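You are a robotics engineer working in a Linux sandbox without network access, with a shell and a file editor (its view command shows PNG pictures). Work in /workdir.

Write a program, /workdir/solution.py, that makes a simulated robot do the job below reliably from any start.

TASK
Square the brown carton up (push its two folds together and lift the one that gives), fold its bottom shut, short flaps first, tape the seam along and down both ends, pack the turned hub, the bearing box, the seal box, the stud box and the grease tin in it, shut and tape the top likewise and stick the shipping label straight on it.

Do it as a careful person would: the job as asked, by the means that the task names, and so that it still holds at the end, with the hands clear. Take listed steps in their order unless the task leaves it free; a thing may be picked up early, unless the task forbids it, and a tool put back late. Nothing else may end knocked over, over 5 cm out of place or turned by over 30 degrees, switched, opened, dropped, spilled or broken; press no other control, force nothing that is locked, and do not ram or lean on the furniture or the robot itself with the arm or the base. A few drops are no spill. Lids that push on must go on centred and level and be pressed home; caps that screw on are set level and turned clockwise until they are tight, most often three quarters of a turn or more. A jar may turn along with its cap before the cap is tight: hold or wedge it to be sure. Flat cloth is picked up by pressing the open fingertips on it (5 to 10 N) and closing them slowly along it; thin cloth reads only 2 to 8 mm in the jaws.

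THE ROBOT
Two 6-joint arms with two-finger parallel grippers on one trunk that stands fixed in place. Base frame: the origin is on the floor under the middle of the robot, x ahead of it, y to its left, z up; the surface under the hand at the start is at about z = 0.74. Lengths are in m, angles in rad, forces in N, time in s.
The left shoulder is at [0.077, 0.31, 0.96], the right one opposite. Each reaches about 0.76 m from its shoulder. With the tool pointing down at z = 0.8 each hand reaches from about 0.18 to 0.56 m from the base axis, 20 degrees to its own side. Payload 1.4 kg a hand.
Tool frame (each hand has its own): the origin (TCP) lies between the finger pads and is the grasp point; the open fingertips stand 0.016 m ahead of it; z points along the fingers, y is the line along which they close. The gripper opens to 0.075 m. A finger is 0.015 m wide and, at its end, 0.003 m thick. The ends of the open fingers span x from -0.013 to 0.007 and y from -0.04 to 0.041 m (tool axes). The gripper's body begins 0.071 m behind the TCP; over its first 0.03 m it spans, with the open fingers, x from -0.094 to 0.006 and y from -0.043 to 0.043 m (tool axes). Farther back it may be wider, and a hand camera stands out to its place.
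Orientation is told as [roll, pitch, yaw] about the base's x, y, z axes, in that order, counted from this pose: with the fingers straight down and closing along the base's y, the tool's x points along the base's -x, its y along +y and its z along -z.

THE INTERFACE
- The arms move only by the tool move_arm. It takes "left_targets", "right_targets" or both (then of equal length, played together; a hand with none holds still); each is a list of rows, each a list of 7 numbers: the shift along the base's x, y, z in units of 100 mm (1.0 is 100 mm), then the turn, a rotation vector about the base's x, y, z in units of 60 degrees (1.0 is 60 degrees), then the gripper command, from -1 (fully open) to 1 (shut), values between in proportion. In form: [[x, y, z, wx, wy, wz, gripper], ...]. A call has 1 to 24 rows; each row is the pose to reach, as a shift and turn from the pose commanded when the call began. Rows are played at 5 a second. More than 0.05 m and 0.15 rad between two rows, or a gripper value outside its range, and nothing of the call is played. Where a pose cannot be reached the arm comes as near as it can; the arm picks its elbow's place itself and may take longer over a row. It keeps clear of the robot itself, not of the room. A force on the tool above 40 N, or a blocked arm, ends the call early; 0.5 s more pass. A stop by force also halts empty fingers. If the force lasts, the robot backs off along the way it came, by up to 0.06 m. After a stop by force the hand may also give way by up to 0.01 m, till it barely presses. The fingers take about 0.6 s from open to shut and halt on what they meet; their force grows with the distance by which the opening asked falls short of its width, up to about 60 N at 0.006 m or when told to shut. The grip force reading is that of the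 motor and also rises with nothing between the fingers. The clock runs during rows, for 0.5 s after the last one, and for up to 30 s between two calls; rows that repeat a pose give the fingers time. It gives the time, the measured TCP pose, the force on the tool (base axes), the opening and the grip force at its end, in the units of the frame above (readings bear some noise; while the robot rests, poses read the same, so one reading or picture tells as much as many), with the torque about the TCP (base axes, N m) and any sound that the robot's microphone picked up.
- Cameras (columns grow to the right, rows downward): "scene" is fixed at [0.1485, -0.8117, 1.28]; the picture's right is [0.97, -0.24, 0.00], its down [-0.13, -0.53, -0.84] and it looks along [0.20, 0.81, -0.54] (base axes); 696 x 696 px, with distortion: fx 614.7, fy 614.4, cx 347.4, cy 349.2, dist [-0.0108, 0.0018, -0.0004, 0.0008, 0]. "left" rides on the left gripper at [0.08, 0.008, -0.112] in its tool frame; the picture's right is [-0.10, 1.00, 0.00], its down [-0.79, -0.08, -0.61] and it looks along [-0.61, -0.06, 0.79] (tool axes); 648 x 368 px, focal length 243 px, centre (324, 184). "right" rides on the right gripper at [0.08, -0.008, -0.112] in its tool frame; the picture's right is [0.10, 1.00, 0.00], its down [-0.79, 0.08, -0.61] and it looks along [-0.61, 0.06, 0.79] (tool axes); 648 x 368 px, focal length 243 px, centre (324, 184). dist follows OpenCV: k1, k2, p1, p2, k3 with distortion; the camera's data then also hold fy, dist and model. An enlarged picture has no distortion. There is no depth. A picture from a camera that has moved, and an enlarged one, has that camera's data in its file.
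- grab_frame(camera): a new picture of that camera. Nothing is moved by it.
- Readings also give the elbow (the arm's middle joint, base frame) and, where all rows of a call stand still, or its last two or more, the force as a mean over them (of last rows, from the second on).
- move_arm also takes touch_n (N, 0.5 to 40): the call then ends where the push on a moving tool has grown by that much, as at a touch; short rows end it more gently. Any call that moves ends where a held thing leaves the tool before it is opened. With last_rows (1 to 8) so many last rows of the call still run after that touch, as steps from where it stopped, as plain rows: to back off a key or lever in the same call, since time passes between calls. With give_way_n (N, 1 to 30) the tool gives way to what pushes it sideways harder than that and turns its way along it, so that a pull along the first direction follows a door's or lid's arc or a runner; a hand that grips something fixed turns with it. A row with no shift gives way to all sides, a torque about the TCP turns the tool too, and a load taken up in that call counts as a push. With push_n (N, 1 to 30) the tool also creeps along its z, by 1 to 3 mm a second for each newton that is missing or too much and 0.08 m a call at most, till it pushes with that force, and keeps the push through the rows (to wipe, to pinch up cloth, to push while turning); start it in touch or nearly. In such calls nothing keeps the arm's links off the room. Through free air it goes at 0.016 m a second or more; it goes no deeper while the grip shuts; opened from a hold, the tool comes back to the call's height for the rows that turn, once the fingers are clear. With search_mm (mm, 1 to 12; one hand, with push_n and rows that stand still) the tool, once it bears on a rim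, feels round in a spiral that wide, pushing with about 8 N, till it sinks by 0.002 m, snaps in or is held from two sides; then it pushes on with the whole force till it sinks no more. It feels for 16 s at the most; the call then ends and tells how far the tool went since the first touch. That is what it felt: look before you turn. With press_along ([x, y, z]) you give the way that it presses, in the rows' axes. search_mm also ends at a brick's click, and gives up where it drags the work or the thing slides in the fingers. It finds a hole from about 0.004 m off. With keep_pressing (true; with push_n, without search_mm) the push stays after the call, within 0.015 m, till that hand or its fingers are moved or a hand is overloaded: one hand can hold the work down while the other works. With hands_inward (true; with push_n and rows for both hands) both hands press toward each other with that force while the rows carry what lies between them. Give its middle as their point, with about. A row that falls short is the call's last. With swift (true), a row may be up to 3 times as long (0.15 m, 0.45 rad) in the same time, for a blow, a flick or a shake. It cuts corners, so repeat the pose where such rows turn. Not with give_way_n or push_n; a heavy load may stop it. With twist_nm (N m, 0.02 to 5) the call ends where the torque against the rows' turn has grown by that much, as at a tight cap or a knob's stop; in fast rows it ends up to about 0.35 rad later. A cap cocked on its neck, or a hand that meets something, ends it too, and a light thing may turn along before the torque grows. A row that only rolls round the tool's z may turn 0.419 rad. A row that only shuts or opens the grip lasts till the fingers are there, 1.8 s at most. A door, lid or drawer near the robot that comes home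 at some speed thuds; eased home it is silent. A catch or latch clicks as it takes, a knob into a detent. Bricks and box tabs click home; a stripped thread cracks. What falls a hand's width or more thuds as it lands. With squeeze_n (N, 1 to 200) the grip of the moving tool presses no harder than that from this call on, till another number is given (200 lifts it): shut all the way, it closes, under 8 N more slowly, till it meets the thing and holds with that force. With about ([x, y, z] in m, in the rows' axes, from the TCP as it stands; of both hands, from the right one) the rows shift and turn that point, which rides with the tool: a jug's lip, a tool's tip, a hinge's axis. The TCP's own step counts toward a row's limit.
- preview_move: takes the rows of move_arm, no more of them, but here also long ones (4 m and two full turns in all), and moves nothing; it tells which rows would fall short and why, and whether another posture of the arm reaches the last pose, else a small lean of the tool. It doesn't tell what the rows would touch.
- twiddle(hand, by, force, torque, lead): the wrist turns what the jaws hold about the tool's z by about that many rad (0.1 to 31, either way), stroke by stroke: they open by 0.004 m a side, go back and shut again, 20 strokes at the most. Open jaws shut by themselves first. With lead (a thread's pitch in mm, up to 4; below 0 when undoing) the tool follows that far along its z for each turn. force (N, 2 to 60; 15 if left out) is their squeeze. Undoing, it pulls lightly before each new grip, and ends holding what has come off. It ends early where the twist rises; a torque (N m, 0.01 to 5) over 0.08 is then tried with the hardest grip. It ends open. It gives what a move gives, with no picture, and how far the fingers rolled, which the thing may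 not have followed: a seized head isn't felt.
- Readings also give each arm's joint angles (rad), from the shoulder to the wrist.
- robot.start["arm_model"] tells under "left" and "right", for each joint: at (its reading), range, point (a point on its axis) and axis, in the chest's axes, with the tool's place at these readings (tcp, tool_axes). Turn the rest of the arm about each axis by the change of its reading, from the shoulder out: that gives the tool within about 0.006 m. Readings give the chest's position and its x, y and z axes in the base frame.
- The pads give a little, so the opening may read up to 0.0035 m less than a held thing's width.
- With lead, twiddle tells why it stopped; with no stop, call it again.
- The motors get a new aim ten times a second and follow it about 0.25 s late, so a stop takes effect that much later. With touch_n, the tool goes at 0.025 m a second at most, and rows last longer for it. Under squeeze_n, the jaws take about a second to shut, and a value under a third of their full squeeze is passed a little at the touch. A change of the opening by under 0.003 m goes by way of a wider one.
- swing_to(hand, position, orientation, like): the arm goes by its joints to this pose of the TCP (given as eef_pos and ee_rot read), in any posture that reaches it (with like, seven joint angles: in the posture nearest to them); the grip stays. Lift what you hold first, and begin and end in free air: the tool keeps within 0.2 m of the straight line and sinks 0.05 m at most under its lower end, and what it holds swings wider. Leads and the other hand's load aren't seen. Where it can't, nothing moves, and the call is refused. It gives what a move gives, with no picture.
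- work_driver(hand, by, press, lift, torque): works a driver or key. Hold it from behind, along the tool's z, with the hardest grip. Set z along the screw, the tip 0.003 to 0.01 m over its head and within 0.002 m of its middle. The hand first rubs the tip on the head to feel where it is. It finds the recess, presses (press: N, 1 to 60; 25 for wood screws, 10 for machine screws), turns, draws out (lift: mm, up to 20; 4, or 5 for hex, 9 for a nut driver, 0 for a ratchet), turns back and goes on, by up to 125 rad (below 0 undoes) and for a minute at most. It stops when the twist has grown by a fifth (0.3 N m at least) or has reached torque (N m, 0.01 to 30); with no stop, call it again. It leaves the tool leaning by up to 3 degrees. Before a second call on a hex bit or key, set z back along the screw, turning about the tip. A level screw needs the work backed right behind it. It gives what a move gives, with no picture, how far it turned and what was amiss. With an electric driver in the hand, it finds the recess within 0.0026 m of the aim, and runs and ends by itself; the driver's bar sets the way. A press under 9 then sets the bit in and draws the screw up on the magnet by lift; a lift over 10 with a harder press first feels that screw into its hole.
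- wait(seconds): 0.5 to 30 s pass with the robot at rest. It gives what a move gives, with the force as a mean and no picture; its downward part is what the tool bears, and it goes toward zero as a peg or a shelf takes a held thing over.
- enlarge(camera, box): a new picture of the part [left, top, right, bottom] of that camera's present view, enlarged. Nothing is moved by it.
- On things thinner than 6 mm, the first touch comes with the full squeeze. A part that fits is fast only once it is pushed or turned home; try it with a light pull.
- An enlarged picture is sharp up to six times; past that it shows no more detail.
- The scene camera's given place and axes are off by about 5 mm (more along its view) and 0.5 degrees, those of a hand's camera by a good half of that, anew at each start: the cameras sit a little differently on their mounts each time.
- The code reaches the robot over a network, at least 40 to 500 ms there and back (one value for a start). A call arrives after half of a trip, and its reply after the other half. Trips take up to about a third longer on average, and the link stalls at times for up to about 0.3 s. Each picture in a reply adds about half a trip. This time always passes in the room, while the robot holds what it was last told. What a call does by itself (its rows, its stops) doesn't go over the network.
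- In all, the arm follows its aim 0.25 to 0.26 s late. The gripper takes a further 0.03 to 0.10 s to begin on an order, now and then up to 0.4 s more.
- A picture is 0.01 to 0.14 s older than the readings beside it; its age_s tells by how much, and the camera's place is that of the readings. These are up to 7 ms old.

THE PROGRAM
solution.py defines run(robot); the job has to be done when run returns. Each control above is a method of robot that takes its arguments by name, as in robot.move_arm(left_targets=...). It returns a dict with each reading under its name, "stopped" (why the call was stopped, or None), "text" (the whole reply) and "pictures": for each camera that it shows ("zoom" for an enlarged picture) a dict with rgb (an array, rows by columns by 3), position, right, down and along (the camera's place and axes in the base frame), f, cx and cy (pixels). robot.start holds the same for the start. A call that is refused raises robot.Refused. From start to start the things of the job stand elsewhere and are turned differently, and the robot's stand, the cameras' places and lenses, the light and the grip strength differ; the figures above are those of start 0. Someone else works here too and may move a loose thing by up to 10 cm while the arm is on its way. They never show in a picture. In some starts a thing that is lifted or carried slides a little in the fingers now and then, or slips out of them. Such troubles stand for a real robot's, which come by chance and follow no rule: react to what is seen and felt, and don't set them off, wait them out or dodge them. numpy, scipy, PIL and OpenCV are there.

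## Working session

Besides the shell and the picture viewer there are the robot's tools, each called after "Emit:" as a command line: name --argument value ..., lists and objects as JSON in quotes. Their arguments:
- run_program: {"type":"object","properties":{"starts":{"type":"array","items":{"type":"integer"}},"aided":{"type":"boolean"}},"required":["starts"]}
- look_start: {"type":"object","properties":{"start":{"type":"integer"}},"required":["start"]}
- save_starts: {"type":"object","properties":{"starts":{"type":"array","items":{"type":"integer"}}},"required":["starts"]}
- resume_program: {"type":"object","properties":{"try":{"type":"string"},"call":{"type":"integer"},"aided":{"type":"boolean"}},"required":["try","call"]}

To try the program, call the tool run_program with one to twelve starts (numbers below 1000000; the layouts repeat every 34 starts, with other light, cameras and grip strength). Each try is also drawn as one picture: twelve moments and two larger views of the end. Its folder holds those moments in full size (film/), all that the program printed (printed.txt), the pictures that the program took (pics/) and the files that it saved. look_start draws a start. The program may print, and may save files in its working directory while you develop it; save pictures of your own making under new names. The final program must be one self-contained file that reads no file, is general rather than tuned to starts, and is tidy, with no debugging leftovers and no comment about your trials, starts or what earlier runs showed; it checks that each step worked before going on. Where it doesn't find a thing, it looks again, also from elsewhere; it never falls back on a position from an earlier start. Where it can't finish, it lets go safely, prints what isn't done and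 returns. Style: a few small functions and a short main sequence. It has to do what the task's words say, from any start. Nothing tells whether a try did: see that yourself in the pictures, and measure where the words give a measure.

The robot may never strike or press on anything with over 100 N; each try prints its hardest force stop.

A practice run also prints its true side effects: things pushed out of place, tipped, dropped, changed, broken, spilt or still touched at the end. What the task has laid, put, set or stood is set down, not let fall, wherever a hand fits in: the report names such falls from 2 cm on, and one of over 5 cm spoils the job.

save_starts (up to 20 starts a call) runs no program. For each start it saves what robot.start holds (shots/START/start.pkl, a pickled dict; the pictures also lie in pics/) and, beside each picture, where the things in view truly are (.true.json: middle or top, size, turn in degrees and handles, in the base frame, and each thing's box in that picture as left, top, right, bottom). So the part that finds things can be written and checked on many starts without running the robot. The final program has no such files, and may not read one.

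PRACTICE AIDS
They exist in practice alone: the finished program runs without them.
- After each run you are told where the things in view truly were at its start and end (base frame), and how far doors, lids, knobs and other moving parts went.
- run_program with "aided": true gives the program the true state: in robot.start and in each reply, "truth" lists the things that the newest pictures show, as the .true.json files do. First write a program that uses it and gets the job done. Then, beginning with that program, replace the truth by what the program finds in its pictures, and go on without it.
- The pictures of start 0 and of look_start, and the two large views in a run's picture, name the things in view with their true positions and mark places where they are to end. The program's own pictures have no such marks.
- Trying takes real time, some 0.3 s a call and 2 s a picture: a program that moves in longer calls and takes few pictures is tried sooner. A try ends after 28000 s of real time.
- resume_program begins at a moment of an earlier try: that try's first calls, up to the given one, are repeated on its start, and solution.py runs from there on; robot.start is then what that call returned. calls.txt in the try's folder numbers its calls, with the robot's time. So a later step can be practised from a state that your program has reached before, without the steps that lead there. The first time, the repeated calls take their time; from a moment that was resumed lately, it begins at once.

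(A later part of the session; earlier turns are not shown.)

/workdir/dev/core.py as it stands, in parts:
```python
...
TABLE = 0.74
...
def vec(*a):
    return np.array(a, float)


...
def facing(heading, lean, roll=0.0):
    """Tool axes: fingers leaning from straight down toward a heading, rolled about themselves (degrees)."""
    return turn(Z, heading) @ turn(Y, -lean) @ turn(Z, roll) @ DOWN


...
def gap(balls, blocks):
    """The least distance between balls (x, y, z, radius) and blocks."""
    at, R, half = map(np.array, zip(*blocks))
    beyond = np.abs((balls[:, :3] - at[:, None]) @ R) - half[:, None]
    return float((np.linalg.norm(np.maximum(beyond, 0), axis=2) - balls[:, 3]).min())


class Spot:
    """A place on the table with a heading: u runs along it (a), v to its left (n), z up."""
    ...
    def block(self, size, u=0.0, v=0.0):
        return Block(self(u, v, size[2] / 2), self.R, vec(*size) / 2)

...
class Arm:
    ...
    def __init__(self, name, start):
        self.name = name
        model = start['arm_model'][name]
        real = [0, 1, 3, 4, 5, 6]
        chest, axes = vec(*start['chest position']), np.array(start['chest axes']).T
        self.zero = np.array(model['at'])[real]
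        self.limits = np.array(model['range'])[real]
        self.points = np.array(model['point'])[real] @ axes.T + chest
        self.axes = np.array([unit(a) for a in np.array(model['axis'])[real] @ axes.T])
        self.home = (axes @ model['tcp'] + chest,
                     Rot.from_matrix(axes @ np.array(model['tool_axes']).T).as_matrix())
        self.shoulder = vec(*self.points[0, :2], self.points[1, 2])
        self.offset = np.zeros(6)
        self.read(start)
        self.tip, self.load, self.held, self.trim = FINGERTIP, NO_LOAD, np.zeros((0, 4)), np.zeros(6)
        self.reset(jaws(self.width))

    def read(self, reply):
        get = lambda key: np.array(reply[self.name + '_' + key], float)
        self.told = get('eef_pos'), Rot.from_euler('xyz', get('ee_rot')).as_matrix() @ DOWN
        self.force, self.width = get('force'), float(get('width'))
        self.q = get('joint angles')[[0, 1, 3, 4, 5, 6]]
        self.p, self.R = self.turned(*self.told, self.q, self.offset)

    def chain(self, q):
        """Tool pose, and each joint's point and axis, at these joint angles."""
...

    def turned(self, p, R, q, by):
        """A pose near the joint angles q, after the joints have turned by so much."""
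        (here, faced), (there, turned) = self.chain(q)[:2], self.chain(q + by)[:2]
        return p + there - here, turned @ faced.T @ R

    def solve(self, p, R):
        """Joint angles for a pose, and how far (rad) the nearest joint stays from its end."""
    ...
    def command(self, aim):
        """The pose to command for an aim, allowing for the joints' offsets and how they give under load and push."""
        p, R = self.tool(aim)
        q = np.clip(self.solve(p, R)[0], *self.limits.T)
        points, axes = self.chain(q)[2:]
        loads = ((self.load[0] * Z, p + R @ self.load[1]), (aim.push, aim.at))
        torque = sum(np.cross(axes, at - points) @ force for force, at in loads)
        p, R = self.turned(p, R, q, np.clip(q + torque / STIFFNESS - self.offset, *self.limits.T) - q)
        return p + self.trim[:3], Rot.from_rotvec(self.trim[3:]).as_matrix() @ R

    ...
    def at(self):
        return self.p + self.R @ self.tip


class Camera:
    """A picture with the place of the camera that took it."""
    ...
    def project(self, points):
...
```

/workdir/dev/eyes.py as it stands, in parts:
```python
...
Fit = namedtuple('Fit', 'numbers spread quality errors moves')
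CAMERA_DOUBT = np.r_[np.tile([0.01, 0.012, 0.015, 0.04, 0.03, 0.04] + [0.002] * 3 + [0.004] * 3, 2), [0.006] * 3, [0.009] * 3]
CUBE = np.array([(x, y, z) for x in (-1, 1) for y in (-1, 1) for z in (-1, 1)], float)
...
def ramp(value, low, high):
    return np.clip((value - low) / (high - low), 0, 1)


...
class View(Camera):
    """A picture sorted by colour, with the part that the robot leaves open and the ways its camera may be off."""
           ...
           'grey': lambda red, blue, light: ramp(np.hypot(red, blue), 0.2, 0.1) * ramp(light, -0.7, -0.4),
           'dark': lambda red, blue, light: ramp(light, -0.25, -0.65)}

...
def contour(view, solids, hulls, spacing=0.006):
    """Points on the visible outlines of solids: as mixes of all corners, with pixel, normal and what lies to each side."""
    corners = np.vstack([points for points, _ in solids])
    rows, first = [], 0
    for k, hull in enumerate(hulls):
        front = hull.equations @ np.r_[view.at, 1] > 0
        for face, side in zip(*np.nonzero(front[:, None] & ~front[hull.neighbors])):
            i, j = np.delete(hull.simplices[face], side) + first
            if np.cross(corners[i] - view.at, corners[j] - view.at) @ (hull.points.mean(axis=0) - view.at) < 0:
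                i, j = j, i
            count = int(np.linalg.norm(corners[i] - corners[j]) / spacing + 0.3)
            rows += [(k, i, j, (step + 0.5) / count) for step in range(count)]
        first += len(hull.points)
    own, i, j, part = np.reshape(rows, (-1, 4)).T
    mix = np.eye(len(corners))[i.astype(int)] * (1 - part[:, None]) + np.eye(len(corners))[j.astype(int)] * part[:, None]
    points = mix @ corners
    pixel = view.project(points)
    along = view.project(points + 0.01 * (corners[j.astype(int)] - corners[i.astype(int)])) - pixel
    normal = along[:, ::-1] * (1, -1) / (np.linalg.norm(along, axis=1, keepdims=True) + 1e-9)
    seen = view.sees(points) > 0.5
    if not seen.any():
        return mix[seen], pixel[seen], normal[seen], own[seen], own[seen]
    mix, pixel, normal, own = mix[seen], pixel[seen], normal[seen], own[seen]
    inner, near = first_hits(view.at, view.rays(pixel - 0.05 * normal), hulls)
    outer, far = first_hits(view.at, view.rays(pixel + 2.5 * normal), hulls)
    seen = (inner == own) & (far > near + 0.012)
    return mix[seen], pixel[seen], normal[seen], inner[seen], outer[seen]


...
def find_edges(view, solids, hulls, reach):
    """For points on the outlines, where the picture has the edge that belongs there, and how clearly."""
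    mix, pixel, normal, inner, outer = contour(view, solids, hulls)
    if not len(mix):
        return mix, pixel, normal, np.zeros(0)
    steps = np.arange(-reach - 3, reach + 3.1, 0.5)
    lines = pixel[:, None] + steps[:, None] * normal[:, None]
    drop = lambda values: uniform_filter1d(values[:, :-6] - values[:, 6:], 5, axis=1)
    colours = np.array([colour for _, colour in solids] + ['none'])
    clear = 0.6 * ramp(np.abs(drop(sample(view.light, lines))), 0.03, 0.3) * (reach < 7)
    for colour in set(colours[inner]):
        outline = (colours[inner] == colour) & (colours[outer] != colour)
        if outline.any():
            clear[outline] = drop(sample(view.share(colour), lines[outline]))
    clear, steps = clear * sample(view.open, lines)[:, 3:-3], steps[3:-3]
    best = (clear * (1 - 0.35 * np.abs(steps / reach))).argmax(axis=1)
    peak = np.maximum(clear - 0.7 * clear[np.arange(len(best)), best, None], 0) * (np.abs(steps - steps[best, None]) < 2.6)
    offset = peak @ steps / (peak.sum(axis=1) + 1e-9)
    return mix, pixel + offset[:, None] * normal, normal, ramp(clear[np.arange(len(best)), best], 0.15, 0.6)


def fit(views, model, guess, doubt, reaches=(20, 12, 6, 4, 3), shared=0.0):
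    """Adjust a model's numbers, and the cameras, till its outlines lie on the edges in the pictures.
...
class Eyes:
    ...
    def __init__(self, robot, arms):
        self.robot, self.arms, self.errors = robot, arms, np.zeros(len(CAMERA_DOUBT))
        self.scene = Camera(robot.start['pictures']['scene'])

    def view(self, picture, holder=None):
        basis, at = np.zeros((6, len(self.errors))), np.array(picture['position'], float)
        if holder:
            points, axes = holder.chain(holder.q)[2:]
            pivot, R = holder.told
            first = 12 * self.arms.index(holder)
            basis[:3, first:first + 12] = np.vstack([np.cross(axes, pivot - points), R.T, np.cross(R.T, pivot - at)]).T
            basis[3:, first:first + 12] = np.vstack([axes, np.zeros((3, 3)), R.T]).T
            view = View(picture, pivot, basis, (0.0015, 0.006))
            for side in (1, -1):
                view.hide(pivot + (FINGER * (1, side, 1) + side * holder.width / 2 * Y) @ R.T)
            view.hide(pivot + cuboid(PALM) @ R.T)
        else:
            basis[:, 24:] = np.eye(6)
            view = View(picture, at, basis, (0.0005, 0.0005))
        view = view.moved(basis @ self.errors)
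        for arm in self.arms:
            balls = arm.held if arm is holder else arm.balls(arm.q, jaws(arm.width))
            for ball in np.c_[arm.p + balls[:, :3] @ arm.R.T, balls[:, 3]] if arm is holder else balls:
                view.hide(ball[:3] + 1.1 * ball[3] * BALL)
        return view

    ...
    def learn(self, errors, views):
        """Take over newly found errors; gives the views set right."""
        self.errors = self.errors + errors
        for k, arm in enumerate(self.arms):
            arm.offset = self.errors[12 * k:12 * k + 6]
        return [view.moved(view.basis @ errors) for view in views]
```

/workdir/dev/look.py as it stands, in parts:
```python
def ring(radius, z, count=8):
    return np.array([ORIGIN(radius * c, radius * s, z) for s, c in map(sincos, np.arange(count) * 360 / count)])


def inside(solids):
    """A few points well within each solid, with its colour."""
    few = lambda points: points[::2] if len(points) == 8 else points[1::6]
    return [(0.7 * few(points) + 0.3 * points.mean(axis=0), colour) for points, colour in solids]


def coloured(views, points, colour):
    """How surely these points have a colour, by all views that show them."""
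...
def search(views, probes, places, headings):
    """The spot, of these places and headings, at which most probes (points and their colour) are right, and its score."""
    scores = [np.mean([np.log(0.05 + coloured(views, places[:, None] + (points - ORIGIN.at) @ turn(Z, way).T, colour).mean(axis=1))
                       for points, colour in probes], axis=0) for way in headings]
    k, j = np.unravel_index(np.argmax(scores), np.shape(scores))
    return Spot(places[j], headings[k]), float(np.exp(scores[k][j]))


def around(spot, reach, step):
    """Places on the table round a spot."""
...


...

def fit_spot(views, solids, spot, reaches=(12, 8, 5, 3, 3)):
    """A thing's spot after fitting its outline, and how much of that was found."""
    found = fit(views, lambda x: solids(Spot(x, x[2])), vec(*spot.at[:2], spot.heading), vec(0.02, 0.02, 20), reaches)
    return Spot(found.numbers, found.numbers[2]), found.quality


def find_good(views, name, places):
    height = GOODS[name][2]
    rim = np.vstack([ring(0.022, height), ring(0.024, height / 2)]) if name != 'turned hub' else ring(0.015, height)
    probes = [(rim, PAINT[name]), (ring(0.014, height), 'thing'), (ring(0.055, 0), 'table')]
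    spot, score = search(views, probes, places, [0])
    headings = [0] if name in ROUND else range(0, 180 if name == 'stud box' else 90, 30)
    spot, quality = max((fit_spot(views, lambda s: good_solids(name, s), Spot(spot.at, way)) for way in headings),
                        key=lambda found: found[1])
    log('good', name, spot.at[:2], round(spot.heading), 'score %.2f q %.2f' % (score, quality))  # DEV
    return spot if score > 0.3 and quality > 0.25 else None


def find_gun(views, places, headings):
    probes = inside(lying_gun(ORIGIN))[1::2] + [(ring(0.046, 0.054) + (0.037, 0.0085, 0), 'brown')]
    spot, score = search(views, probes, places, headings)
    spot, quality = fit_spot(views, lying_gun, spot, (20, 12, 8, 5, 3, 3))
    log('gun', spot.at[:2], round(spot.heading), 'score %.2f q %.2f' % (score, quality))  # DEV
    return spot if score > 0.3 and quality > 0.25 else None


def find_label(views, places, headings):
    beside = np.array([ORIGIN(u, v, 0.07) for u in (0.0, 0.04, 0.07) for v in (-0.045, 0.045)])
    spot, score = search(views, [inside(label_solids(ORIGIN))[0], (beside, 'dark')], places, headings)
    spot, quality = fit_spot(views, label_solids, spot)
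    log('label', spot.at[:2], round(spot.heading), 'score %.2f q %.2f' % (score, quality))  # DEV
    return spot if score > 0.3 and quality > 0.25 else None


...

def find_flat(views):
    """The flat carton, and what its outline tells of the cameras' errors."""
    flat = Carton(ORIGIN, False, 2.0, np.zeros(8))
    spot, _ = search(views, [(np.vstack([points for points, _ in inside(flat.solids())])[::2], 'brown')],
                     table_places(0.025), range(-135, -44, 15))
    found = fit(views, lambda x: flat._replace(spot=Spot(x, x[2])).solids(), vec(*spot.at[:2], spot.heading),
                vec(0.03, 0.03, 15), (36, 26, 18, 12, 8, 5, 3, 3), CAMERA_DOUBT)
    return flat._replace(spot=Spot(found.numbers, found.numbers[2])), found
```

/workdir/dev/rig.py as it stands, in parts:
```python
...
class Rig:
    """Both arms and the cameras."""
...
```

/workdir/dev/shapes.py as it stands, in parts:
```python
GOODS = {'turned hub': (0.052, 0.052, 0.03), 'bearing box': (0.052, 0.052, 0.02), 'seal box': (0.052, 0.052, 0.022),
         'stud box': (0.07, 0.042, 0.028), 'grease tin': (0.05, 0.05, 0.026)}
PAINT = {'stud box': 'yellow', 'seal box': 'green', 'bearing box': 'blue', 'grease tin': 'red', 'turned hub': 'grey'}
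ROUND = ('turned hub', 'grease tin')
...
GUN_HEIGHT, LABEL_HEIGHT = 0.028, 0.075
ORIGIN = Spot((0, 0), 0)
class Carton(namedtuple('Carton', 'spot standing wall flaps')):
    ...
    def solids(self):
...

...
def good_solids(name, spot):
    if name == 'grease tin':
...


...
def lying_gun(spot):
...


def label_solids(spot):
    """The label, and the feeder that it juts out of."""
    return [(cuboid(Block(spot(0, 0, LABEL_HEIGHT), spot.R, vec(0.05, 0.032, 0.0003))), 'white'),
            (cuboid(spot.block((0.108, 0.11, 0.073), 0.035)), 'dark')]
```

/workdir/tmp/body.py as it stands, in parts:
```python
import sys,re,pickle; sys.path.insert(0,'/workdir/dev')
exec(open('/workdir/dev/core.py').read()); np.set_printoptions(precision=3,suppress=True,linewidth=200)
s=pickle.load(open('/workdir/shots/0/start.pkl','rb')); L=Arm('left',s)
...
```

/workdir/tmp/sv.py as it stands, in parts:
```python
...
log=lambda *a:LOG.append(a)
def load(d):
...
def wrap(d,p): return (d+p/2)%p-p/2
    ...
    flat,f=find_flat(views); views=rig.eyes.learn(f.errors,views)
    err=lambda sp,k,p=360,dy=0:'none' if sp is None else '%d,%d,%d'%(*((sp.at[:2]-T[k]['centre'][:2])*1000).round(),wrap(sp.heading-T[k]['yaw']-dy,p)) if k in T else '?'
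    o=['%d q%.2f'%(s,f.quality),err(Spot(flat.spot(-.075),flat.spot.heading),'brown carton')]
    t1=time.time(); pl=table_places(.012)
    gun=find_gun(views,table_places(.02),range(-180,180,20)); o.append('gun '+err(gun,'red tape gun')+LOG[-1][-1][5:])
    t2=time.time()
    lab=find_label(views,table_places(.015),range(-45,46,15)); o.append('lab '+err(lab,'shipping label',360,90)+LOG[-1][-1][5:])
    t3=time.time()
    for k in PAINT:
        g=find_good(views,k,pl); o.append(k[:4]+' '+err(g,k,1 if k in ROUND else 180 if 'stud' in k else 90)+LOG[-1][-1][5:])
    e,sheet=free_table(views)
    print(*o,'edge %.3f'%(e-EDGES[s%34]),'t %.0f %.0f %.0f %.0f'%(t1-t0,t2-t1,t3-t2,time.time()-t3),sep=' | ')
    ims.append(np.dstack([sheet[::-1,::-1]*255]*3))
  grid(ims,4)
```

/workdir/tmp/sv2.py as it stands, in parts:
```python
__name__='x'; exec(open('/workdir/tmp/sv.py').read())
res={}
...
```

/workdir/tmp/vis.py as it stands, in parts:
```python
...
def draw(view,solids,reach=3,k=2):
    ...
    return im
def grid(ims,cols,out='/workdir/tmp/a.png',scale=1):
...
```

```bash
cd /workdir && python3 - <<'E'
s=open('dev/core.py').read()
s=s.replace('''        self.offset = np.zeros(6)
''','''        self.offset, self.shift = np.zeros(6), np.zeros(3)
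''')
s=s.replace('''self.p, self.R = self.turned(*self.told, self.q, self.offset)''','''self.p, self.R = self.turned(self.told[0] + self.shift, self.told[1], self.q, self.offset)''')
s=s.replace("return p + self.trim[:3], Rot","return p - self.shift + self.trim[:3], Rot")
s=s.replace('''    def turned(self''','''    def levers(self, q):
        """How the tool shifts and turns with each joint."""
        p, _, points, axes = self.chain(q)
        return np.cross(axes, p - points).T, axes.T

    def turned(self''')
open('dev/core.py','w').write(s)
s=open('dev/eyes.py').read()
s=s.replace("np.tile([0.01, 0.012, 0.015, 0.04, 0.03, 0.04] + [0.002] * 3 + [0.004] * 3, 2)","np.tile([0.012, 0.015, 0.02, 0.04, 0.03, 0.05] + [0.003] * 3 + [0.0015] * 3 + [0.004] * 3, 2)")
a=s.index("            points, axes = holder.chain"); b=s.index("            view = View(picture, pivot")
s=s[:a]+'''            (pivot, R), (shifts, turns), none = holder.told, holder.levers(holder.q), np.zeros((3, 3))
            first = 15 * self.arms.index(holder)
            basis[:, first:first + 15] = np.block([[shifts - self.usual[holder], np.eye(3), R, np.cross(R.T, pivot - at).T],
                                                   [turns, none, none, R]])
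'''+s[b:]
s=s.replace("basis[:, 24:]","basis[:, 30:]")
s=s.replace('''        self.scene = Camera(''','''        self.usual = {arm: arm.levers(arm.solve(vec(0.38, arm.shoulder[1] / 2, 0.88), facing(0, 10))[0])[0] for arm in arms}
        self.scene = Camera(''')
s=s.replace('''            arm.offset = self.errors[12 * k:12 * k + 6]
''','''            arm.offset = self.errors[15 * k:15 * k + 6]
            arm.shift = self.errors[15 * k + 6:15 * k + 9] - self.usual[arm] @ arm.offset
''')
open('dev/eyes.py','w').write(s)
s=open('dev/look.py').read()
a=s.index('def find_good'); b=s.index('def find_gun')
s=s[:a]+'''def find_good(views, name, places):
    height = GOODS[name][2]
    rim = ring(0.015, height) if name in ROUND else np.vstack([ring(0.022, height), ring(0.024, height / 2)])
    probes = [(rim, PAINT[name]), (ring(0.014, height), 'thing'), (ring(0.055, 0), 'table')]
    spot, score = search(views, probes, places, [0])
    spot, score = search(views, probes, around(spot, 0.012, 0.004), [0])
    headings = [0] if name in ROUND else range(0, 180 if name == 'stud box' else 90, 30)
    spot, quality = max((fit_spot(views, lambda s: good_solids(name, s), Spot(spot.at, way), (8, 5, 3, 3)) for way in headings),
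                        key=lambda found: found[1])
    log('good', name, spot.at[:2], round(spot.heading), 'score %.2f q %.2f' % (score, quality))  # DEV
    return spot if score > 0.3 and quality > 0.25 else None


def clear_of(places, blocks):
    """The places that lie on none of these blocks."""
    return np.array([at for at in places if gap(np.r_[at + 0.01 * Z, 0.015][None], blocks) > 0]) if blocks else places


'''+s[b:]
s=s.replace("    spot, quality = fit_spot(views, label_solids, spot)","""    spot, score = search(views, probes, around(spot, 0.012, 0.004), spot.heading + vec(-8, -4, 0, 4, 8))
    spot, quality = fit_spot(views, label_solids, spot, (6, 4, 3, 3))""").replace("    spot, score = search(views, [inside(label_solids(ORIGIN))[0], (beside, 'dark')], places, headings)","""    paper = np.array([ORIGIN(u, v, LABEL_HEIGHT) for u in (-0.045, 0.0, 0.045) for v in (-0.028, 0.028)])
    probes = [(paper, 'white'), (beside, 'dark')]
    spot, score = search(views, probes, places, headings)""")
s=s.replace("(beside, 'dark')]","(beside, 'dark')]").replace("for u in (0.0, 0.04, 0.07) for v in (-0.045, 0.045)]","for u, v in ((0, -0.04), (0, 0.04), (0.04, -0.04), (0.04, 0.04), (0.058, 0))]")
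open('dev/look.py','w').write(s)
s=open('tmp/sv.py').read()
s=s.replace("""        g=find_good(views,k,pl); o""","""        g=find_good(views,k,pl); pl=clear_of(pl,[g.block(GOODS[k])] if g else []); o""")
s=s.replace("    t3=time.time()\n","    t3=time.time(); pl=clear_of(pl,[flat.spot.block((.36,.24,.02)),gun.block((.31,.125,.06))]+([lab.block((.12,.12,.07),.033)] if lab else []))\n    if lab: ims+=[draw(v,label_solids(lab),3,1) for v in (views[3],views[5])]\n")
s=s.replace("    ims.append(np.dstack([sheet[::-1,::-1]*255]*3))\n  grid(ims,4)","  grid(ims[:12],3)")
open('tmp/sv.py','w').write(s)
E
python3 tmp/sv.py | sed 's/ | t .*//'
```

```text
34 q0.90 | -1,3,0 | gun 0,3,0 0.85 q 0.83 | lab none 0.57 q 0.12 | stud 2,1,0 0.65 q 0.55 | seal 0,2,0 0.79 q 0.94 | bear -1,5,0 0.62 q 0.63 | grea 0,3,0 0.96 q 0.85 | turn 0,1,0 0.94 q 0.82 | edge 0.004
35 q0.95 | 3,-2,0 | gun 4,-1,0 0.76 q 0.74 | lab none 0.52 q 0.15 | stud 1,0,1 0.75 q 0.72 | seal 1,1,0 0.75 q 0.86 | bear 1,0,0 0.67 q 0.72 | grea 1,-1,0 0.84 q 0.55 | turn none 0.87 q 0.16 | edge 0.015
36 q0.96 | 1,-4,0 | gun 4,-2,1 0.58 q 0.64 | lab none 0.47 q 0.15 | stud 0,-3,0 0.72 q 0.71 | seal 1,-1,0 0.75 q 0.96 | bear 1,-1,0 0.66 q 0.62 | grea 0,-2,0 0.98 q 0.91 | turn 174,-255,0 0.88 q 0.30 | edge 0.035
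38 q0.93 | -4,-6,0 | gun -4,-6,0 0.73 q 0.75 | lab none 0.50 q 0.12 | stud -1,-5,-1 0.51 q 0.54 | seal -2,-3,0 0.79 q 0.95 | bear -3,-3,0 0.70 q 0.77 | grea -2,-4,0 0.81 q 0.70 | turn -3,-3,0 0.98 q 0.88 | edge -0.028
40 q0.95 | 0,-6,0 | gun 2,-6,0 0.85 q 0.75 | lab none 0.54 q 0.15 | stud 1,-7,0 0.70 q 0.83 | seal 1,-7,0 0.76 q 0.96 | bear 1,-5,0 0.65 q 0.83 | grea 1,-7,0 0.95 q 0.79 | turn 0,-6,0 0.97 q 0.86 | edge -0.005
44 q0.94 | -2,-6,-1 | gun ? 0.59 q 0.73 | lab none 0.52 q 0.21 | stud 0,0,-1 0.73 q 0.65 | seal 2,-5,0 0.76 q 0.91 | bear 1,-3,-1 0.68 q 0.89 | grea -1,-3,0 0.97 q 0.82 | turn 0,-3,0 0.93 q 0.77 | edge 0.022
47 q0.94 | -1,-3,0 | gun -1,-4,0 0.77 q 0.75 | lab none 0.49 q 0.16 | stud 0,-1,0 0.68 q 0.78 | seal -1,-2,0 0.76 q 0.86 | bear 0,-1,0 0.52 q 0.52 | grea -2,-1,0 0.98 q 0.88 | turn 0,-1,0 0.96 q 0.85 | edge -0.016
50 q0.93 | -1,1,0 | gun -1,2,0 0.91 q 0.76 | lab none 0.50 q 0.14 | stud -1,1,0 0.74 q 0.89 | seal -2,3,0 0.81 q 0.94 | bear -1,2,0 0.67 q 0.78 | grea -2,3,0 0.97 q 0.92 | turn -1,3,0 0.93 q 0.69 | edge 0.000
53 q0.98 | -2,-2,0 | gun -2,-2,0 0.78 q 0.74 | lab none 0.50 q 0.12 | stud -2,-3,0 0.77 q 0.75 | seal -2,-1,0 0.73 q 0.91 | bear -3,2,0 0.56 q 0.68 | grea 1,-2,0 0.91 q 0.74 | turn none 0.88 q 0.18 | edge -0.019
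56 q0.94 | 0,-1,0 | gun ? 0.64 q 0.72 | lab none 0.49 q 0.20 | stud 0,0,0 0.73 q 0.81 | seal 3,2,0 0.76 q 0.96 | bear 1,2,1 0.67 q 0.71 | grea 3,0,0 0.82 q 0.70 | turn 3,1,0 0.98 q 0.90 | edge -0.006
62 q0.97 | -1,-1,0 | gun 1,-3,0 0.69 q 0.78 | lab none 0.50 q 0.24 | stud -3,-1,0 0.68 q 0.49 | seal 0,1,0 0.73 q 0.81 | bear 2,2,0 0.56 q 0.77 | grea -1,0,0 0.93 q 0.91 | turn -1,1,0 0.85 q 0.67 | edge -0.005
65 q0.97 | -1,1,0 | gun 2,2,0 0.83 q 0.73 | lab -1,0,0 0.46 q 0.58 | stud -1,1,0 0.74 q 0.89 | seal 0,2,0 0.78 q 0.97 | bear -1,3,0 0.69 q 0.74 | grea 0,2,0 0.92 q 0.78 | turn none 0.88 q 0.18 | edge 0.019
```

View /workdir/tmp/a.png

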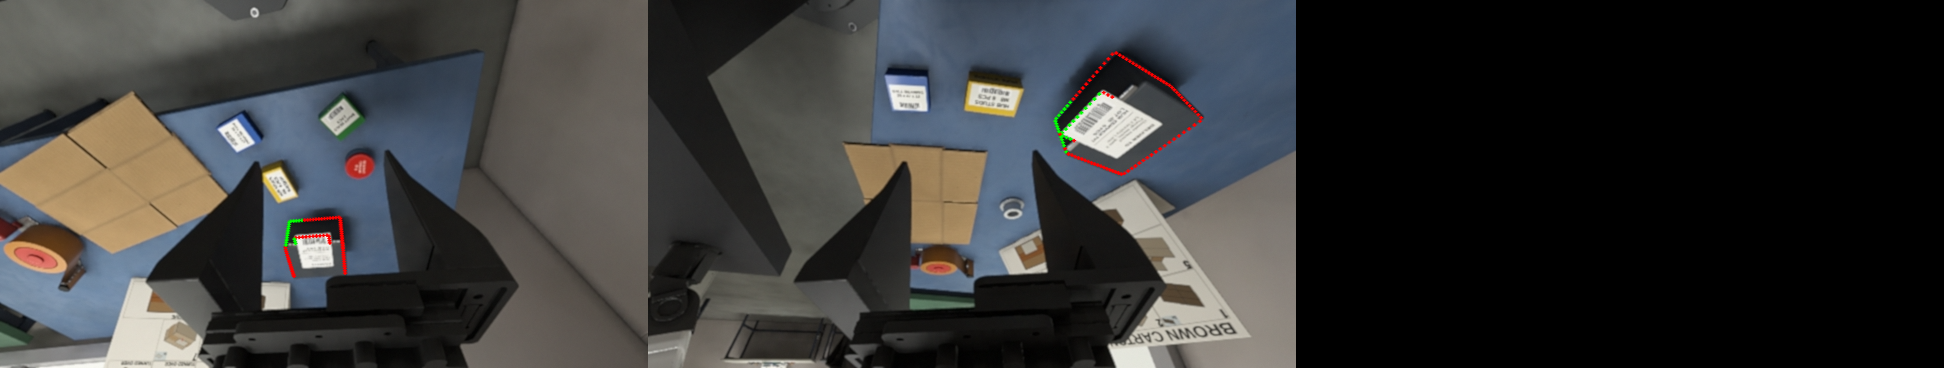

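```bash
cd /workdir && python3 - <<'E'
s=open('dev/eyes.py').read()
s=s.replace("    seen = (inner == own) & (far > near + 0.012)\n","""    colours = np.array([colour for _, colour in solids] + ['none'])
    seen = (inner == own) & (far > near + np.where(colours[inner] == colours[outer], 0.012, -0.001))
""")
s=s.replace("ramp(light, -0.25, -0.65)","ramp(light, -0.05, -0.4)")
open('dev/eyes.py','w').write(s)
s=open('dev/shapes.py').read()
s=s.replace("0.035)), 'dark')]","0.035)), 'thing')]")
open('dev/shapes.py','w').write(s)
s=open('dev/look.py').read()
a=s.index('def fit_spot'); b=s.index('def find_flat')
s=s[:a]+'''def clear_of(places, blocks):
    """The places that lie on none of these blocks."""
    for at, R, half in blocks:
        places = places[(np.abs((places - at) @ R)[:, :2] > half[:2] + 0.015).any(axis=1)]
    return places


def find(views, probes, solids, places, headings, turns=(0,)):
    """Where a thing stands: its colours lead to it and its outline has to fit. None if it is not seen."""
    for _ in range(4):
        start, score = search(views, probes, places, headings)
        start, score = search(views, probes, around(start, 0.012, 0.004), start.heading + vec(-7, 0, 7)[:len(headings)])
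        found = max((fit(views, lambda x: solids(Spot(x, x[2])), vec(*start.at[:2], start.heading + by),
                         vec(0.02, 0.02, 20), (10, 6, 4, 3, 3)) for by in turns), key=lambda found: found.quality)
        log('find', found.numbers, 'score %.2f q %.2f' % (score, found.quality))  # DEV
        if score > 0.35 and found.quality > 0.4:
            return Spot(found.numbers, found.numbers[2])
        places = clear_of(places, [start.block((0.03, 0.03, 0.03))])
    return None


def find_good(views, name, places):
    height = GOODS[name][2]
    rim = ring(0.015, height) if name in ROUND else np.vstack([ring(0.022, height), ring(0.024, height / 2)])
    probes = [(rim, PAINT[name]), (ring(0.014, height), 'thing'), (ring(0.05, 0), 'table'), (ring(0.06, 0), 'table')]
    turns = [0] if name in ROUND else range(0, 180 if name == 'stud box' else 90, 30)
    return find(views, probes, lambda spot: good_solids(name, spot), places, [0], turns)


def find_gun(views, places, headings):
    probes = inside(lying_gun(ORIGIN))[1::2] + [(ring(0.046, 0.054) + (0.037, 0.0085, 0), 'brown')]
    return find(views, probes, lying_gun, places, headings)


def find_label(views, places, headings):
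    paper = np.array([ORIGIN(u, v, LABEL_HEIGHT) for u in (-0.04, 0.0, 0.04) for v in (-0.024, 0.024)])
    beside = np.array([ORIGIN(u, v, 0.07) for u, v in ((0, -0.043), (0, 0.043), (0.04, -0.043), (0.04, 0.043), (0.065, 0))])
    return find(views, [(paper, 'white'), (beside, 'dark')], label_solids, places, headings)


def free_table(views, flat, things):
    """How far ahead the table begins, and how far it is free behind the carton."""
    line = lambda x: clear_of(np.array([(x, flat.at[1] + y, TABLE) for y in np.arange(-0.3, 0.4, 0.01)]), things)
    xs = np.arange(0.15, 0.8, 0.004)
    blue = np.array([np.mean(coloured(views, line(x), 'table')) for x in xs])
    edge = xs[np.argmax(blue[3:] - blue[:-3]) + 2]
    white = np.array([np.sum(coloured(views, line(x), 'white') > 0.5) for x in xs])
    return edge, min(xs[(white > 5) & (xs > edge + 0.25)], default=0.8)


'''+s[b:]
open('dev/look.py','w').write(s)
s=open('tmp/sv.py').read()
s=s.replace("e,sheet=free_table(views)","e,foot=free_table(views,flat.spot,[flat.spot.block((.36,.24,.02)),lab.block((.15,.12,.07),.02)]); o.append('foot %.3f %s'%(foot-e,[(round(t['centre'][0]-foot,3),t['yaw'],t['size']) for k,t in T.items() if 'leaf' in k]))")
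s=s.replace("'%d,%d,%d'%(*((sp.at[:2]-T[k]['centre'][:2])*1000).round(),wrap(sp.heading-T[k]['yaw']-dy,p))","'%d,%d,%d'%(*((sp.at[:2]-T[k]['centre'][:2])*1000).round(),wrap(sp.heading-T[k]['yaw']-dy,p))").replace("LOG[-1][-1][5:]","LOG[-1][-1][-5:]")
open('tmp/sv.py','w').write(s)
E
python3 tmp/sv.py | sed 's/ | t .*//'
```

```text
34 q0.90 | -1,3,0 | gun -3,4,0 0.80 | lab -1,2,0 0.69 | stud 2,1,0 0.55 | seal 0,2,0 0.94 | bear -1,5,0 0.63 | grea 0,3,0 0.84 | turn 0,1,0 0.84 | foot 0.336 [] | edge 0.006
35 q0.95 | 3,-2,0 | gun 2,-1,0 0.77 | lab 3,0,0 0.72 | stud 1,0,1 0.72 | seal 1,1,0 0.87 | bear 1,0,0 0.72 | grea 1,-1,0 0.55 | turn 1,0,0 0.68 | foot 0.428 [] | edge 0.012
36 q0.96 | 1,-4,0 | gun 4,-2,1 0.60 | lab 2,0,0 0.88 | stud 0,-3,1 0.71 | seal 1,-1,0 0.96 | bear 1,-1,0 0.63 | grea 0,-2,0 0.91 | turn none 0.17 | foot 0.434 [] | edge 0.036
38 q0.93 | -4,-6,0 | gun -6,-6,0 0.76 | lab -3,-4,0 0.74 | stud -270,316,78 0.46 | seal -3,-3,0 0.95 | bear -3,-3,0 0.77 | grea -2,-4,0 0.70 | turn -3,-3,0 0.87 | foot 0.436 [] | edge -0.026
40 q0.95 | 0,-6,0 | gun 1,-6,0 0.76 | lab 0,-5,0 0.68 | stud 1,-7,0 0.83 | seal 1,-7,0 0.96 | bear 1,-5,0 0.83 | grea 1,-7,0 0.77 | turn 0,-6,0 0.86 | foot 0.448 [] | edge -0.002
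44 q0.94 | -2,-6,-1 | gun ? 0.71 | lab 2,-3,0 0.65 | stud 0,0,0 0.66 | seal 2,-5,0 0.90 | bear 1,-3,-1 0.89 | grea -1,-3,0 0.83 | turn 0,-3,0 0.77 | foot 0.384 [] | edge 0.026
47 q0.94 | -1,-3,0 | gun -2,-3,0 0.77 | lab -1,-2,0 0.75 | stud 0,-1,0 0.77 | seal -1,-2,0 0.86 | bear 0,0,0 0.52 | grea -1,-1,0 0.88 | turn 0,-1,0 0.83 | foot 0.420 [] | edge -0.018
50 q0.93 | -1,1,0 | gun -4,1,0 0.76 | lab -2,1,0 0.73 | stud -1,1,0 0.88 | seal -2,2,0 0.94 | bear -1,2,0 0.78 | grea -1,3,0 0.91 | turn 0,2,0 0.68 | foot 0.448 [] | edge 0.002
53 q0.98 | -2,-2,0 | gun -3,-2,0 0.77 | lab -1,-2,0 0.77 | stud -2,-3,0 0.75 | seal -2,-1,0 0.91 | bear -3,2,0 0.68 | grea 1,-2,0 0.74 | turn none 0.15 | foot 0.428 [] | edge -0.002
56 q0.94 | 0,-1,0 | gun ? 0.72 | lab 2,0,0 0.68 | stud 0,0,0 0.81 | seal 3,2,0 0.96 | bear 1,2,0 0.71 | grea 3,0,0 0.70 | turn 3,1,0 0.89 | foot 0.436 [] | edge -0.002
62 q0.97 | -1,-1,0 | gun 0,-3,0 0.78 | lab 0,0,0 0.72 | stud -3,-1,0 0.49 | seal 0,1,0 0.81 | bear 2,2,0 0.76 | grea -1,0,0 0.90 | turn -1,1,0 0.65 | foot 0.440 [] | edge -0.002
65 q0.97 | -1,1,0 | gun 0,2,0 0.74 | lab -1,3,0 0.69 | stud -1,1,0 0.89 | seal 0,2,0 0.97 | bear -1,3,0 0.74 | grea 0,2,0 0.77 | turn -1,3,0 0.94 | foot 0.416 [] | edge 0.022
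```

```bash
cd /workdir && cat > tmp/sv3.py <<'E'
__name__='x'; exec(open('/workdir/tmp/sv.py').read())
ims=[]
for s,k in ((36,'turned hub'),(53,'turned hub'),(38,'stud box')):
    rig,views,T=load('runs/047_start%d'%s)
    flat,f=find_flat(views); views=rig.eyes.learn(f.errors,views)
    sp=Spot(T[k]['centre'],T[k]['yaw'])
    for v in views:
        uv=v.project(sp(0,0,.015)).astype(int); r=int(.06*v.K[0,0]/np.linalg.norm(sp.at-v.at))
        im=np.pad(np.uint8(v.rgb[:,:,::-1]*(.5+.5*v.open[...,None])),((300,300),(300,300),(0,0))); x,y=np.clip(uv,-100,700)+300
        c=im[max(y-r,0):y+r,max(x-r,0):x+r]; ims.append(cv2.resize(c,(130,130)) if c.size else np.zeros((130,130,3),np.uint8))
    print(s,[round(float(coloured(views,p-ORIGIN.at+sp.at,c).mean()),2) for p,c in ((ring(.015,.03),PAINT[k]),(ring(.014,.03),'thing'),(ring(.05,0),'table'))],fit(views,lambda x:good_solids(k,Spot(x,x[2])),vec(*sp.at[:2],sp.heading),vec(.02,.02,20),(6,4,3)).quality)
grid(ims,12)
E
python3 tmp/sv3.py
```

```text
36 [0.91, 0.91, 0.67] 0.7918309097020131
53 [0.9, 0.93, 0.49] 0.832934465370627
38 [0.13, 0.97, 0.23] 0.54256326
```

View /workdir/tmp/a.png

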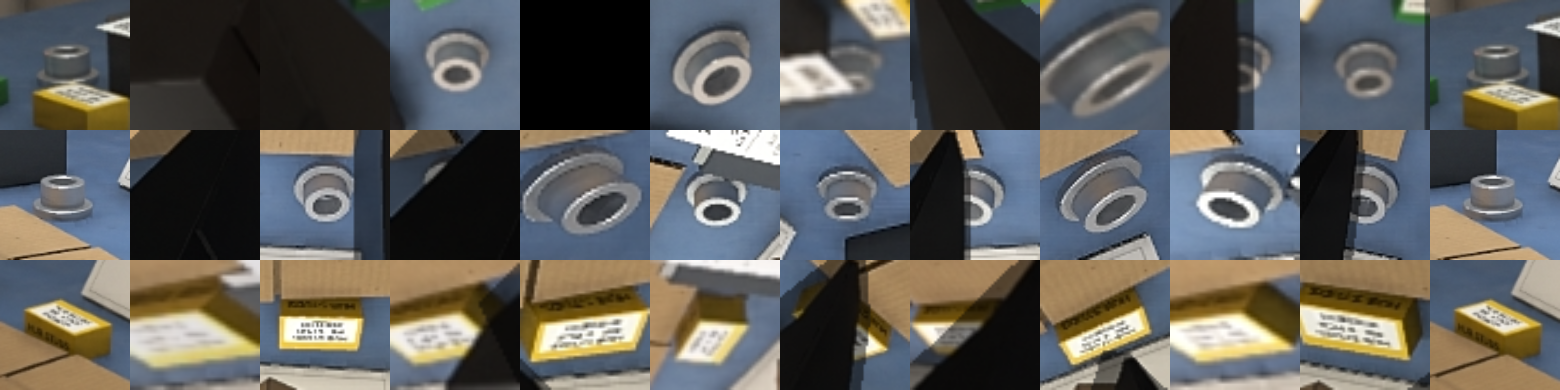

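```bash
cd /workdir && python3 - <<'E'
s=open('dev/look.py').read()
s=s.replace("""    rim = ring(0.015, height) if name in ROUND else np.vstack([ring(0.022, height), ring(0.024, height / 2)])
    probes = [(rim, PAINT[name]), (ring(0.014, height), 'thing'), (ring(0.05, 0), 'table'), (ring(0.06, 0), 'table')]
""","""    rim = ring(0.015, height) if name in ROUND else np.vstack([ring(0.026, height), ring(0.024, 0.006)])
    probes = [(rim, PAINT[name]), (ring(0.014, height), 'thing')] + [(ring(0.045, 0), 'table')] * (name == 'turned hub')
""")
a=s.index('def free_table'); b=s.index('def find_flat')
s=s[:a]+'''def free_table(views, flat, things):
    """The least and greatest x and y of the table in front of the leaflet."""
    xs, ys = np.arange(0.15, 0.85, 0.004), np.arange(-0.95, 0.65, 0.01)
    places = np.array([[(x, y, TABLE) for y in ys] for x in xs])
    bare = np.all([(np.abs((places - at) @ R)[..., :2] > half[:2] + 0.01).any(axis=2) for at, R, half in things], axis=0)
    blue, near = coloured(views, places, 'table'), bare & (np.abs(ys - flat.at[1] - 0.05) < 0.35)
    rows = (blue * near).sum(axis=1) / near.sum(axis=1)
    edge = xs[np.argmax(rows[3:] - rows[:-3]) + 2]
    white = ((coloured(views, places, 'white') > 0.5) & near).sum(axis=1)
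    sides = ys[blue[(xs > edge) & (xs < edge + 0.3)].mean(axis=0) > 0.3]
    return vec(edge, sides.min()), vec(min(xs[(white > 5) & (xs > edge + 0.25)], default=0.85), sides.max())


def within(places, low, high):
    return places[((places[:, :2] > low) & (places[:, :2] < high)).all(axis=1)]


'''+s[b:]
open('dev/look.py','w').write(s)
s=open('tmp/sv.py').read()
a=s.index("    e,foot=free"); b=s.index("    print(*o")
s=s[:a]+s[b:]
s=s.replace("    for k in PAINT:","    lo,hi=free_table(views,flat.spot,[flat.spot.block((.36,.24,.02)),lab.block((.15,.12,.07),.02)]); e=lo[0]; o.append('%s %s'%(lo,hi)); pl=within(pl,lo+.02,hi-.02)\n    for k in PAINT:")
open('tmp/sv.py','w').write(s)
E
python3 tmp/sv.py | sed 's/ | t .*//; s/| gun.*| \[/| [/'
```

```text
34 q0.90 | -1,3,0 | [ 0.222 -0.95 ] [0.558 0.44 ] | stud 2,1,0 0.55 | seal 0,2,0 0.94 | bear -1,5,0 0.63 | grea 0,3,0 0.84 | turn 0,1,0 0.84 | edge 0.006
35 q0.95 | 3,-2,0 | [ 0.222 -0.91 ] [0.65 0.4 ] | stud 1,0,1 0.73 | seal 1,1,0 0.86 | bear 1,0,0 0.72 | grea 1,-1,0 0.55 | turn 1,0,0 0.69 | edge 0.012
36 q0.96 | 1,-4,0 | [ 0.366 -0.9  ] [0.806 0.39 ] | stud 0,-3,1 0.72 | seal 1,-1,0 0.96 | bear 1,-1,0 0.63 | grea 0,-2,0 0.91 | turn 0,-1,0 0.81 | edge 0.036
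38 q0.93 | -4,-6,0 | [ 0.262 -0.95 ] [0.698 0.29 ] | stud -1,-5,-1 0.54 | seal -3,-3,0 0.95 | bear -3,-3,0 0.77 | grea -2,-4,0 0.70 | turn -3,-3,0 0.87 | edge -0.026
40 q0.95 | 0,-6,0 | [ 0.318 -0.95 ] [0.766 0.34 ] | stud 1,-7,0 0.83 | seal 1,-7,0 0.96 | bear 1,-5,0 0.84 | grea 1,-7,0 0.77 | turn 0,-6,0 0.86 | edge -0.002
44 q0.94 | -2,-6,-1 | [ 0.314 -0.95 ] [0.698 0.3  ] | stud 0,0,0 0.66 | seal 2,-5,0 0.90 | bear 1,-3,-1 0.89 | grea -1,-3,0 0.83 | turn 0,-3,0 0.77 | edge 0.026
47 q0.94 | -1,-3,0 | [ 0.218 -0.85 ] [0.638 0.45 ] | stud 0,-1,0 0.77 | seal -1,-2,0 0.86 | bear 0,-1,0 0.52 | grea -1,-1,0 0.88 | turn 0,-1,0 0.83 | edge -0.018
50 q0.93 | -1,1,0 | [ 0.222 -0.91 ] [0.67 0.4 ] | stud -1,1,0 0.88 | seal -2,3,0 0.94 | bear -1,2,0 0.78 | grea -2,3,0 0.91 | turn 0,2,0 0.68 | edge 0.002
53 q0.98 | -2,-2,0 | [ 0.222 -0.9  ] [0.65 0.39] | stud -3,-2,0 0.76 | seal -2,-1,0 0.91 | bear -3,2,0 0.68 | grea 1,-2,0 0.74 | turn -2,-2,0 0.83 | edge -0.002
56 q0.94 | 0,-1,0 | [ 0.314 -0.95 ] [0.746 0.3  ] | stud 0,0,0 0.81 | seal 3,2,0 0.96 | bear 1,2,0 0.71 | grea 3,0,0 0.70 | turn 3,1,0 0.89 | edge -0.002
62 q0.97 | -1,-1,0 | [ 0.318 -0.9  ] [0.758 0.4  ] | stud -3,-1,0 0.49 | seal 0,1,0 0.81 | bear 2,2,0 0.77 | grea -1,0,0 0.90 | turn -1,1,0 0.65 | edge -0.002
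65 q0.97 | -1,1,0 | [ 0.318 -0.95 ] [0.738 0.45 ] | stud -1,1,0 0.89 | seal -1,2,0 0.97 | bear -1,3,0 0.74 | grea 0,2,0 0.77 | turn -1,3,0 0.94 | edge 0.022
```

```bash
cd /workdir && cat > tmp/lay2.py <<'E'
exec(open('/workdir/tmp/vis.py').read())
from scipy.ndimage import gaussian_filter1d
LAY=[]
for i in range(34):
    st=pickle.load(open(f'shots/{i}/start.pkl','rb')); T={}
    for c in ['scene','left','right']:
        for t in json.load(open(f'shots/{i}/pics/000_{c}.true.json'))['things']: T[t['name']]=t
    class Rb: start=st
    rig=Rig(Rb); v=rig.eyes.view(st['pictures']['scene'])
    c=T['brown carton'] if 'brown carton' in T else T['brown carton left wall']; l=T['shipping label']
    xs=np.arange(.15,.45,.004); ys=np.arange(-.3,.5,.01)+c['centre'][1]
    b=coloured([v],np.array([[(x,y,.74) for y in ys] for x in xs]),'table').mean(1)
    g=T.get('red tape gun'); lf=T.get('carton leaflet')
    e=xs[np.argmax(b[3:]-b[:-3])+2]
    LAY.append(dict(i=i,edge=e,T=T))
    print(i,'%.2f'%e,'flat',c['centre'][:2],int(c.get('yaw',0)),'label',l['centre'][:2],int(l['yaw']),'gun',g and (g['centre'][:2],int(g['yaw'])),'leaf',lf and (lf['centre'][:2],lf['size'],lf['yaw']))
pickle.dump(LAY,open('tmp/lay.pkl','wb'))
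E
python3 tmp/lay2.py | tr -d '[](),' | sed 's/0\././g; s/ gun None//; s/ leaf None//'
```

```text
0 .22 flat .311 -.149 -84 label .532 .105 -76
1 .21 flat .422 -.203 -124 label .553 .052 -78
2 .37 flat .491 -.215 -77 label .627 .012 -91
3 .27 flat .506 -.262 -104 label .658 .012 -79
4 .28 flat .474 -.267 -86 label .541 -.052 -90
5 .31 flat .426 -.245 -76 label .585 .074 -77
6 .30 flat .432 -.272 -62 label .606 -.025 -68
7 .26 flat .45 -.125 -90 label .568 .11 -90
8 .32 flat .517 -.201 -115 label .608 .015 -68
9 .23 flat .413 -.179 -86 label .555 .022 -96
10 .29 flat .52 -.295 -108 label .643 -.04 -99
11 .22 flat .467 -.06 -95 label .523 .165 -67
12 .27 flat .425 -.284 -79 label .599 -.008 -81
13 .21 flat .377 -.083 -87 label .555 .121 -84
14 .21 flat .371 -.122 0 label .535 .137 -93
15 .30 flat .438 -.192 -60 label .621 .076 -107
16 .22 flat .337 -.177 0 label .517 .152 -102
17 .34 flat .494 -.157 -92 label .664 .057 -102
18 .27 flat .445 -.283 -91 label .618 -.04 -90
19 .23 flat .4 -.175 -90 label .518 .06 -90
20 .31 flat .499 -.267 -80 label .599 -.015 -97
21 .23 flat .407 -.202 -76 label .471 .008 -88
22 .31 flat .48 -.3 -101 label .612 -.092 -88
23 .26 flat .478 -.079 0 label .584 .057 -91
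24 .30 flat .454 -.247 -83 label .588 -.038 -87
25 .25 flat .458 -.148 -90 label .604 .104 -95
26 .25 flat .394 -.086 -86 label .506 .169 -82
27 .26 flat .478 -.26 -78 label .613 .017 -71
28 .32 flat .5 -.175 -90 label .618 .06 -90
29 .27 flat .477 -.132 -80 label .563 .114 -104
30 .25 flat .45 -.075 -90 label .568 .16 -90
31 .30 flat .421 -.127 -75 label .609 .15 -95
32 .26 flat .497 -.202 -101 label .568 .017 -70
33 .27 flat .542 -.055 0 label .585 .205 -63
```

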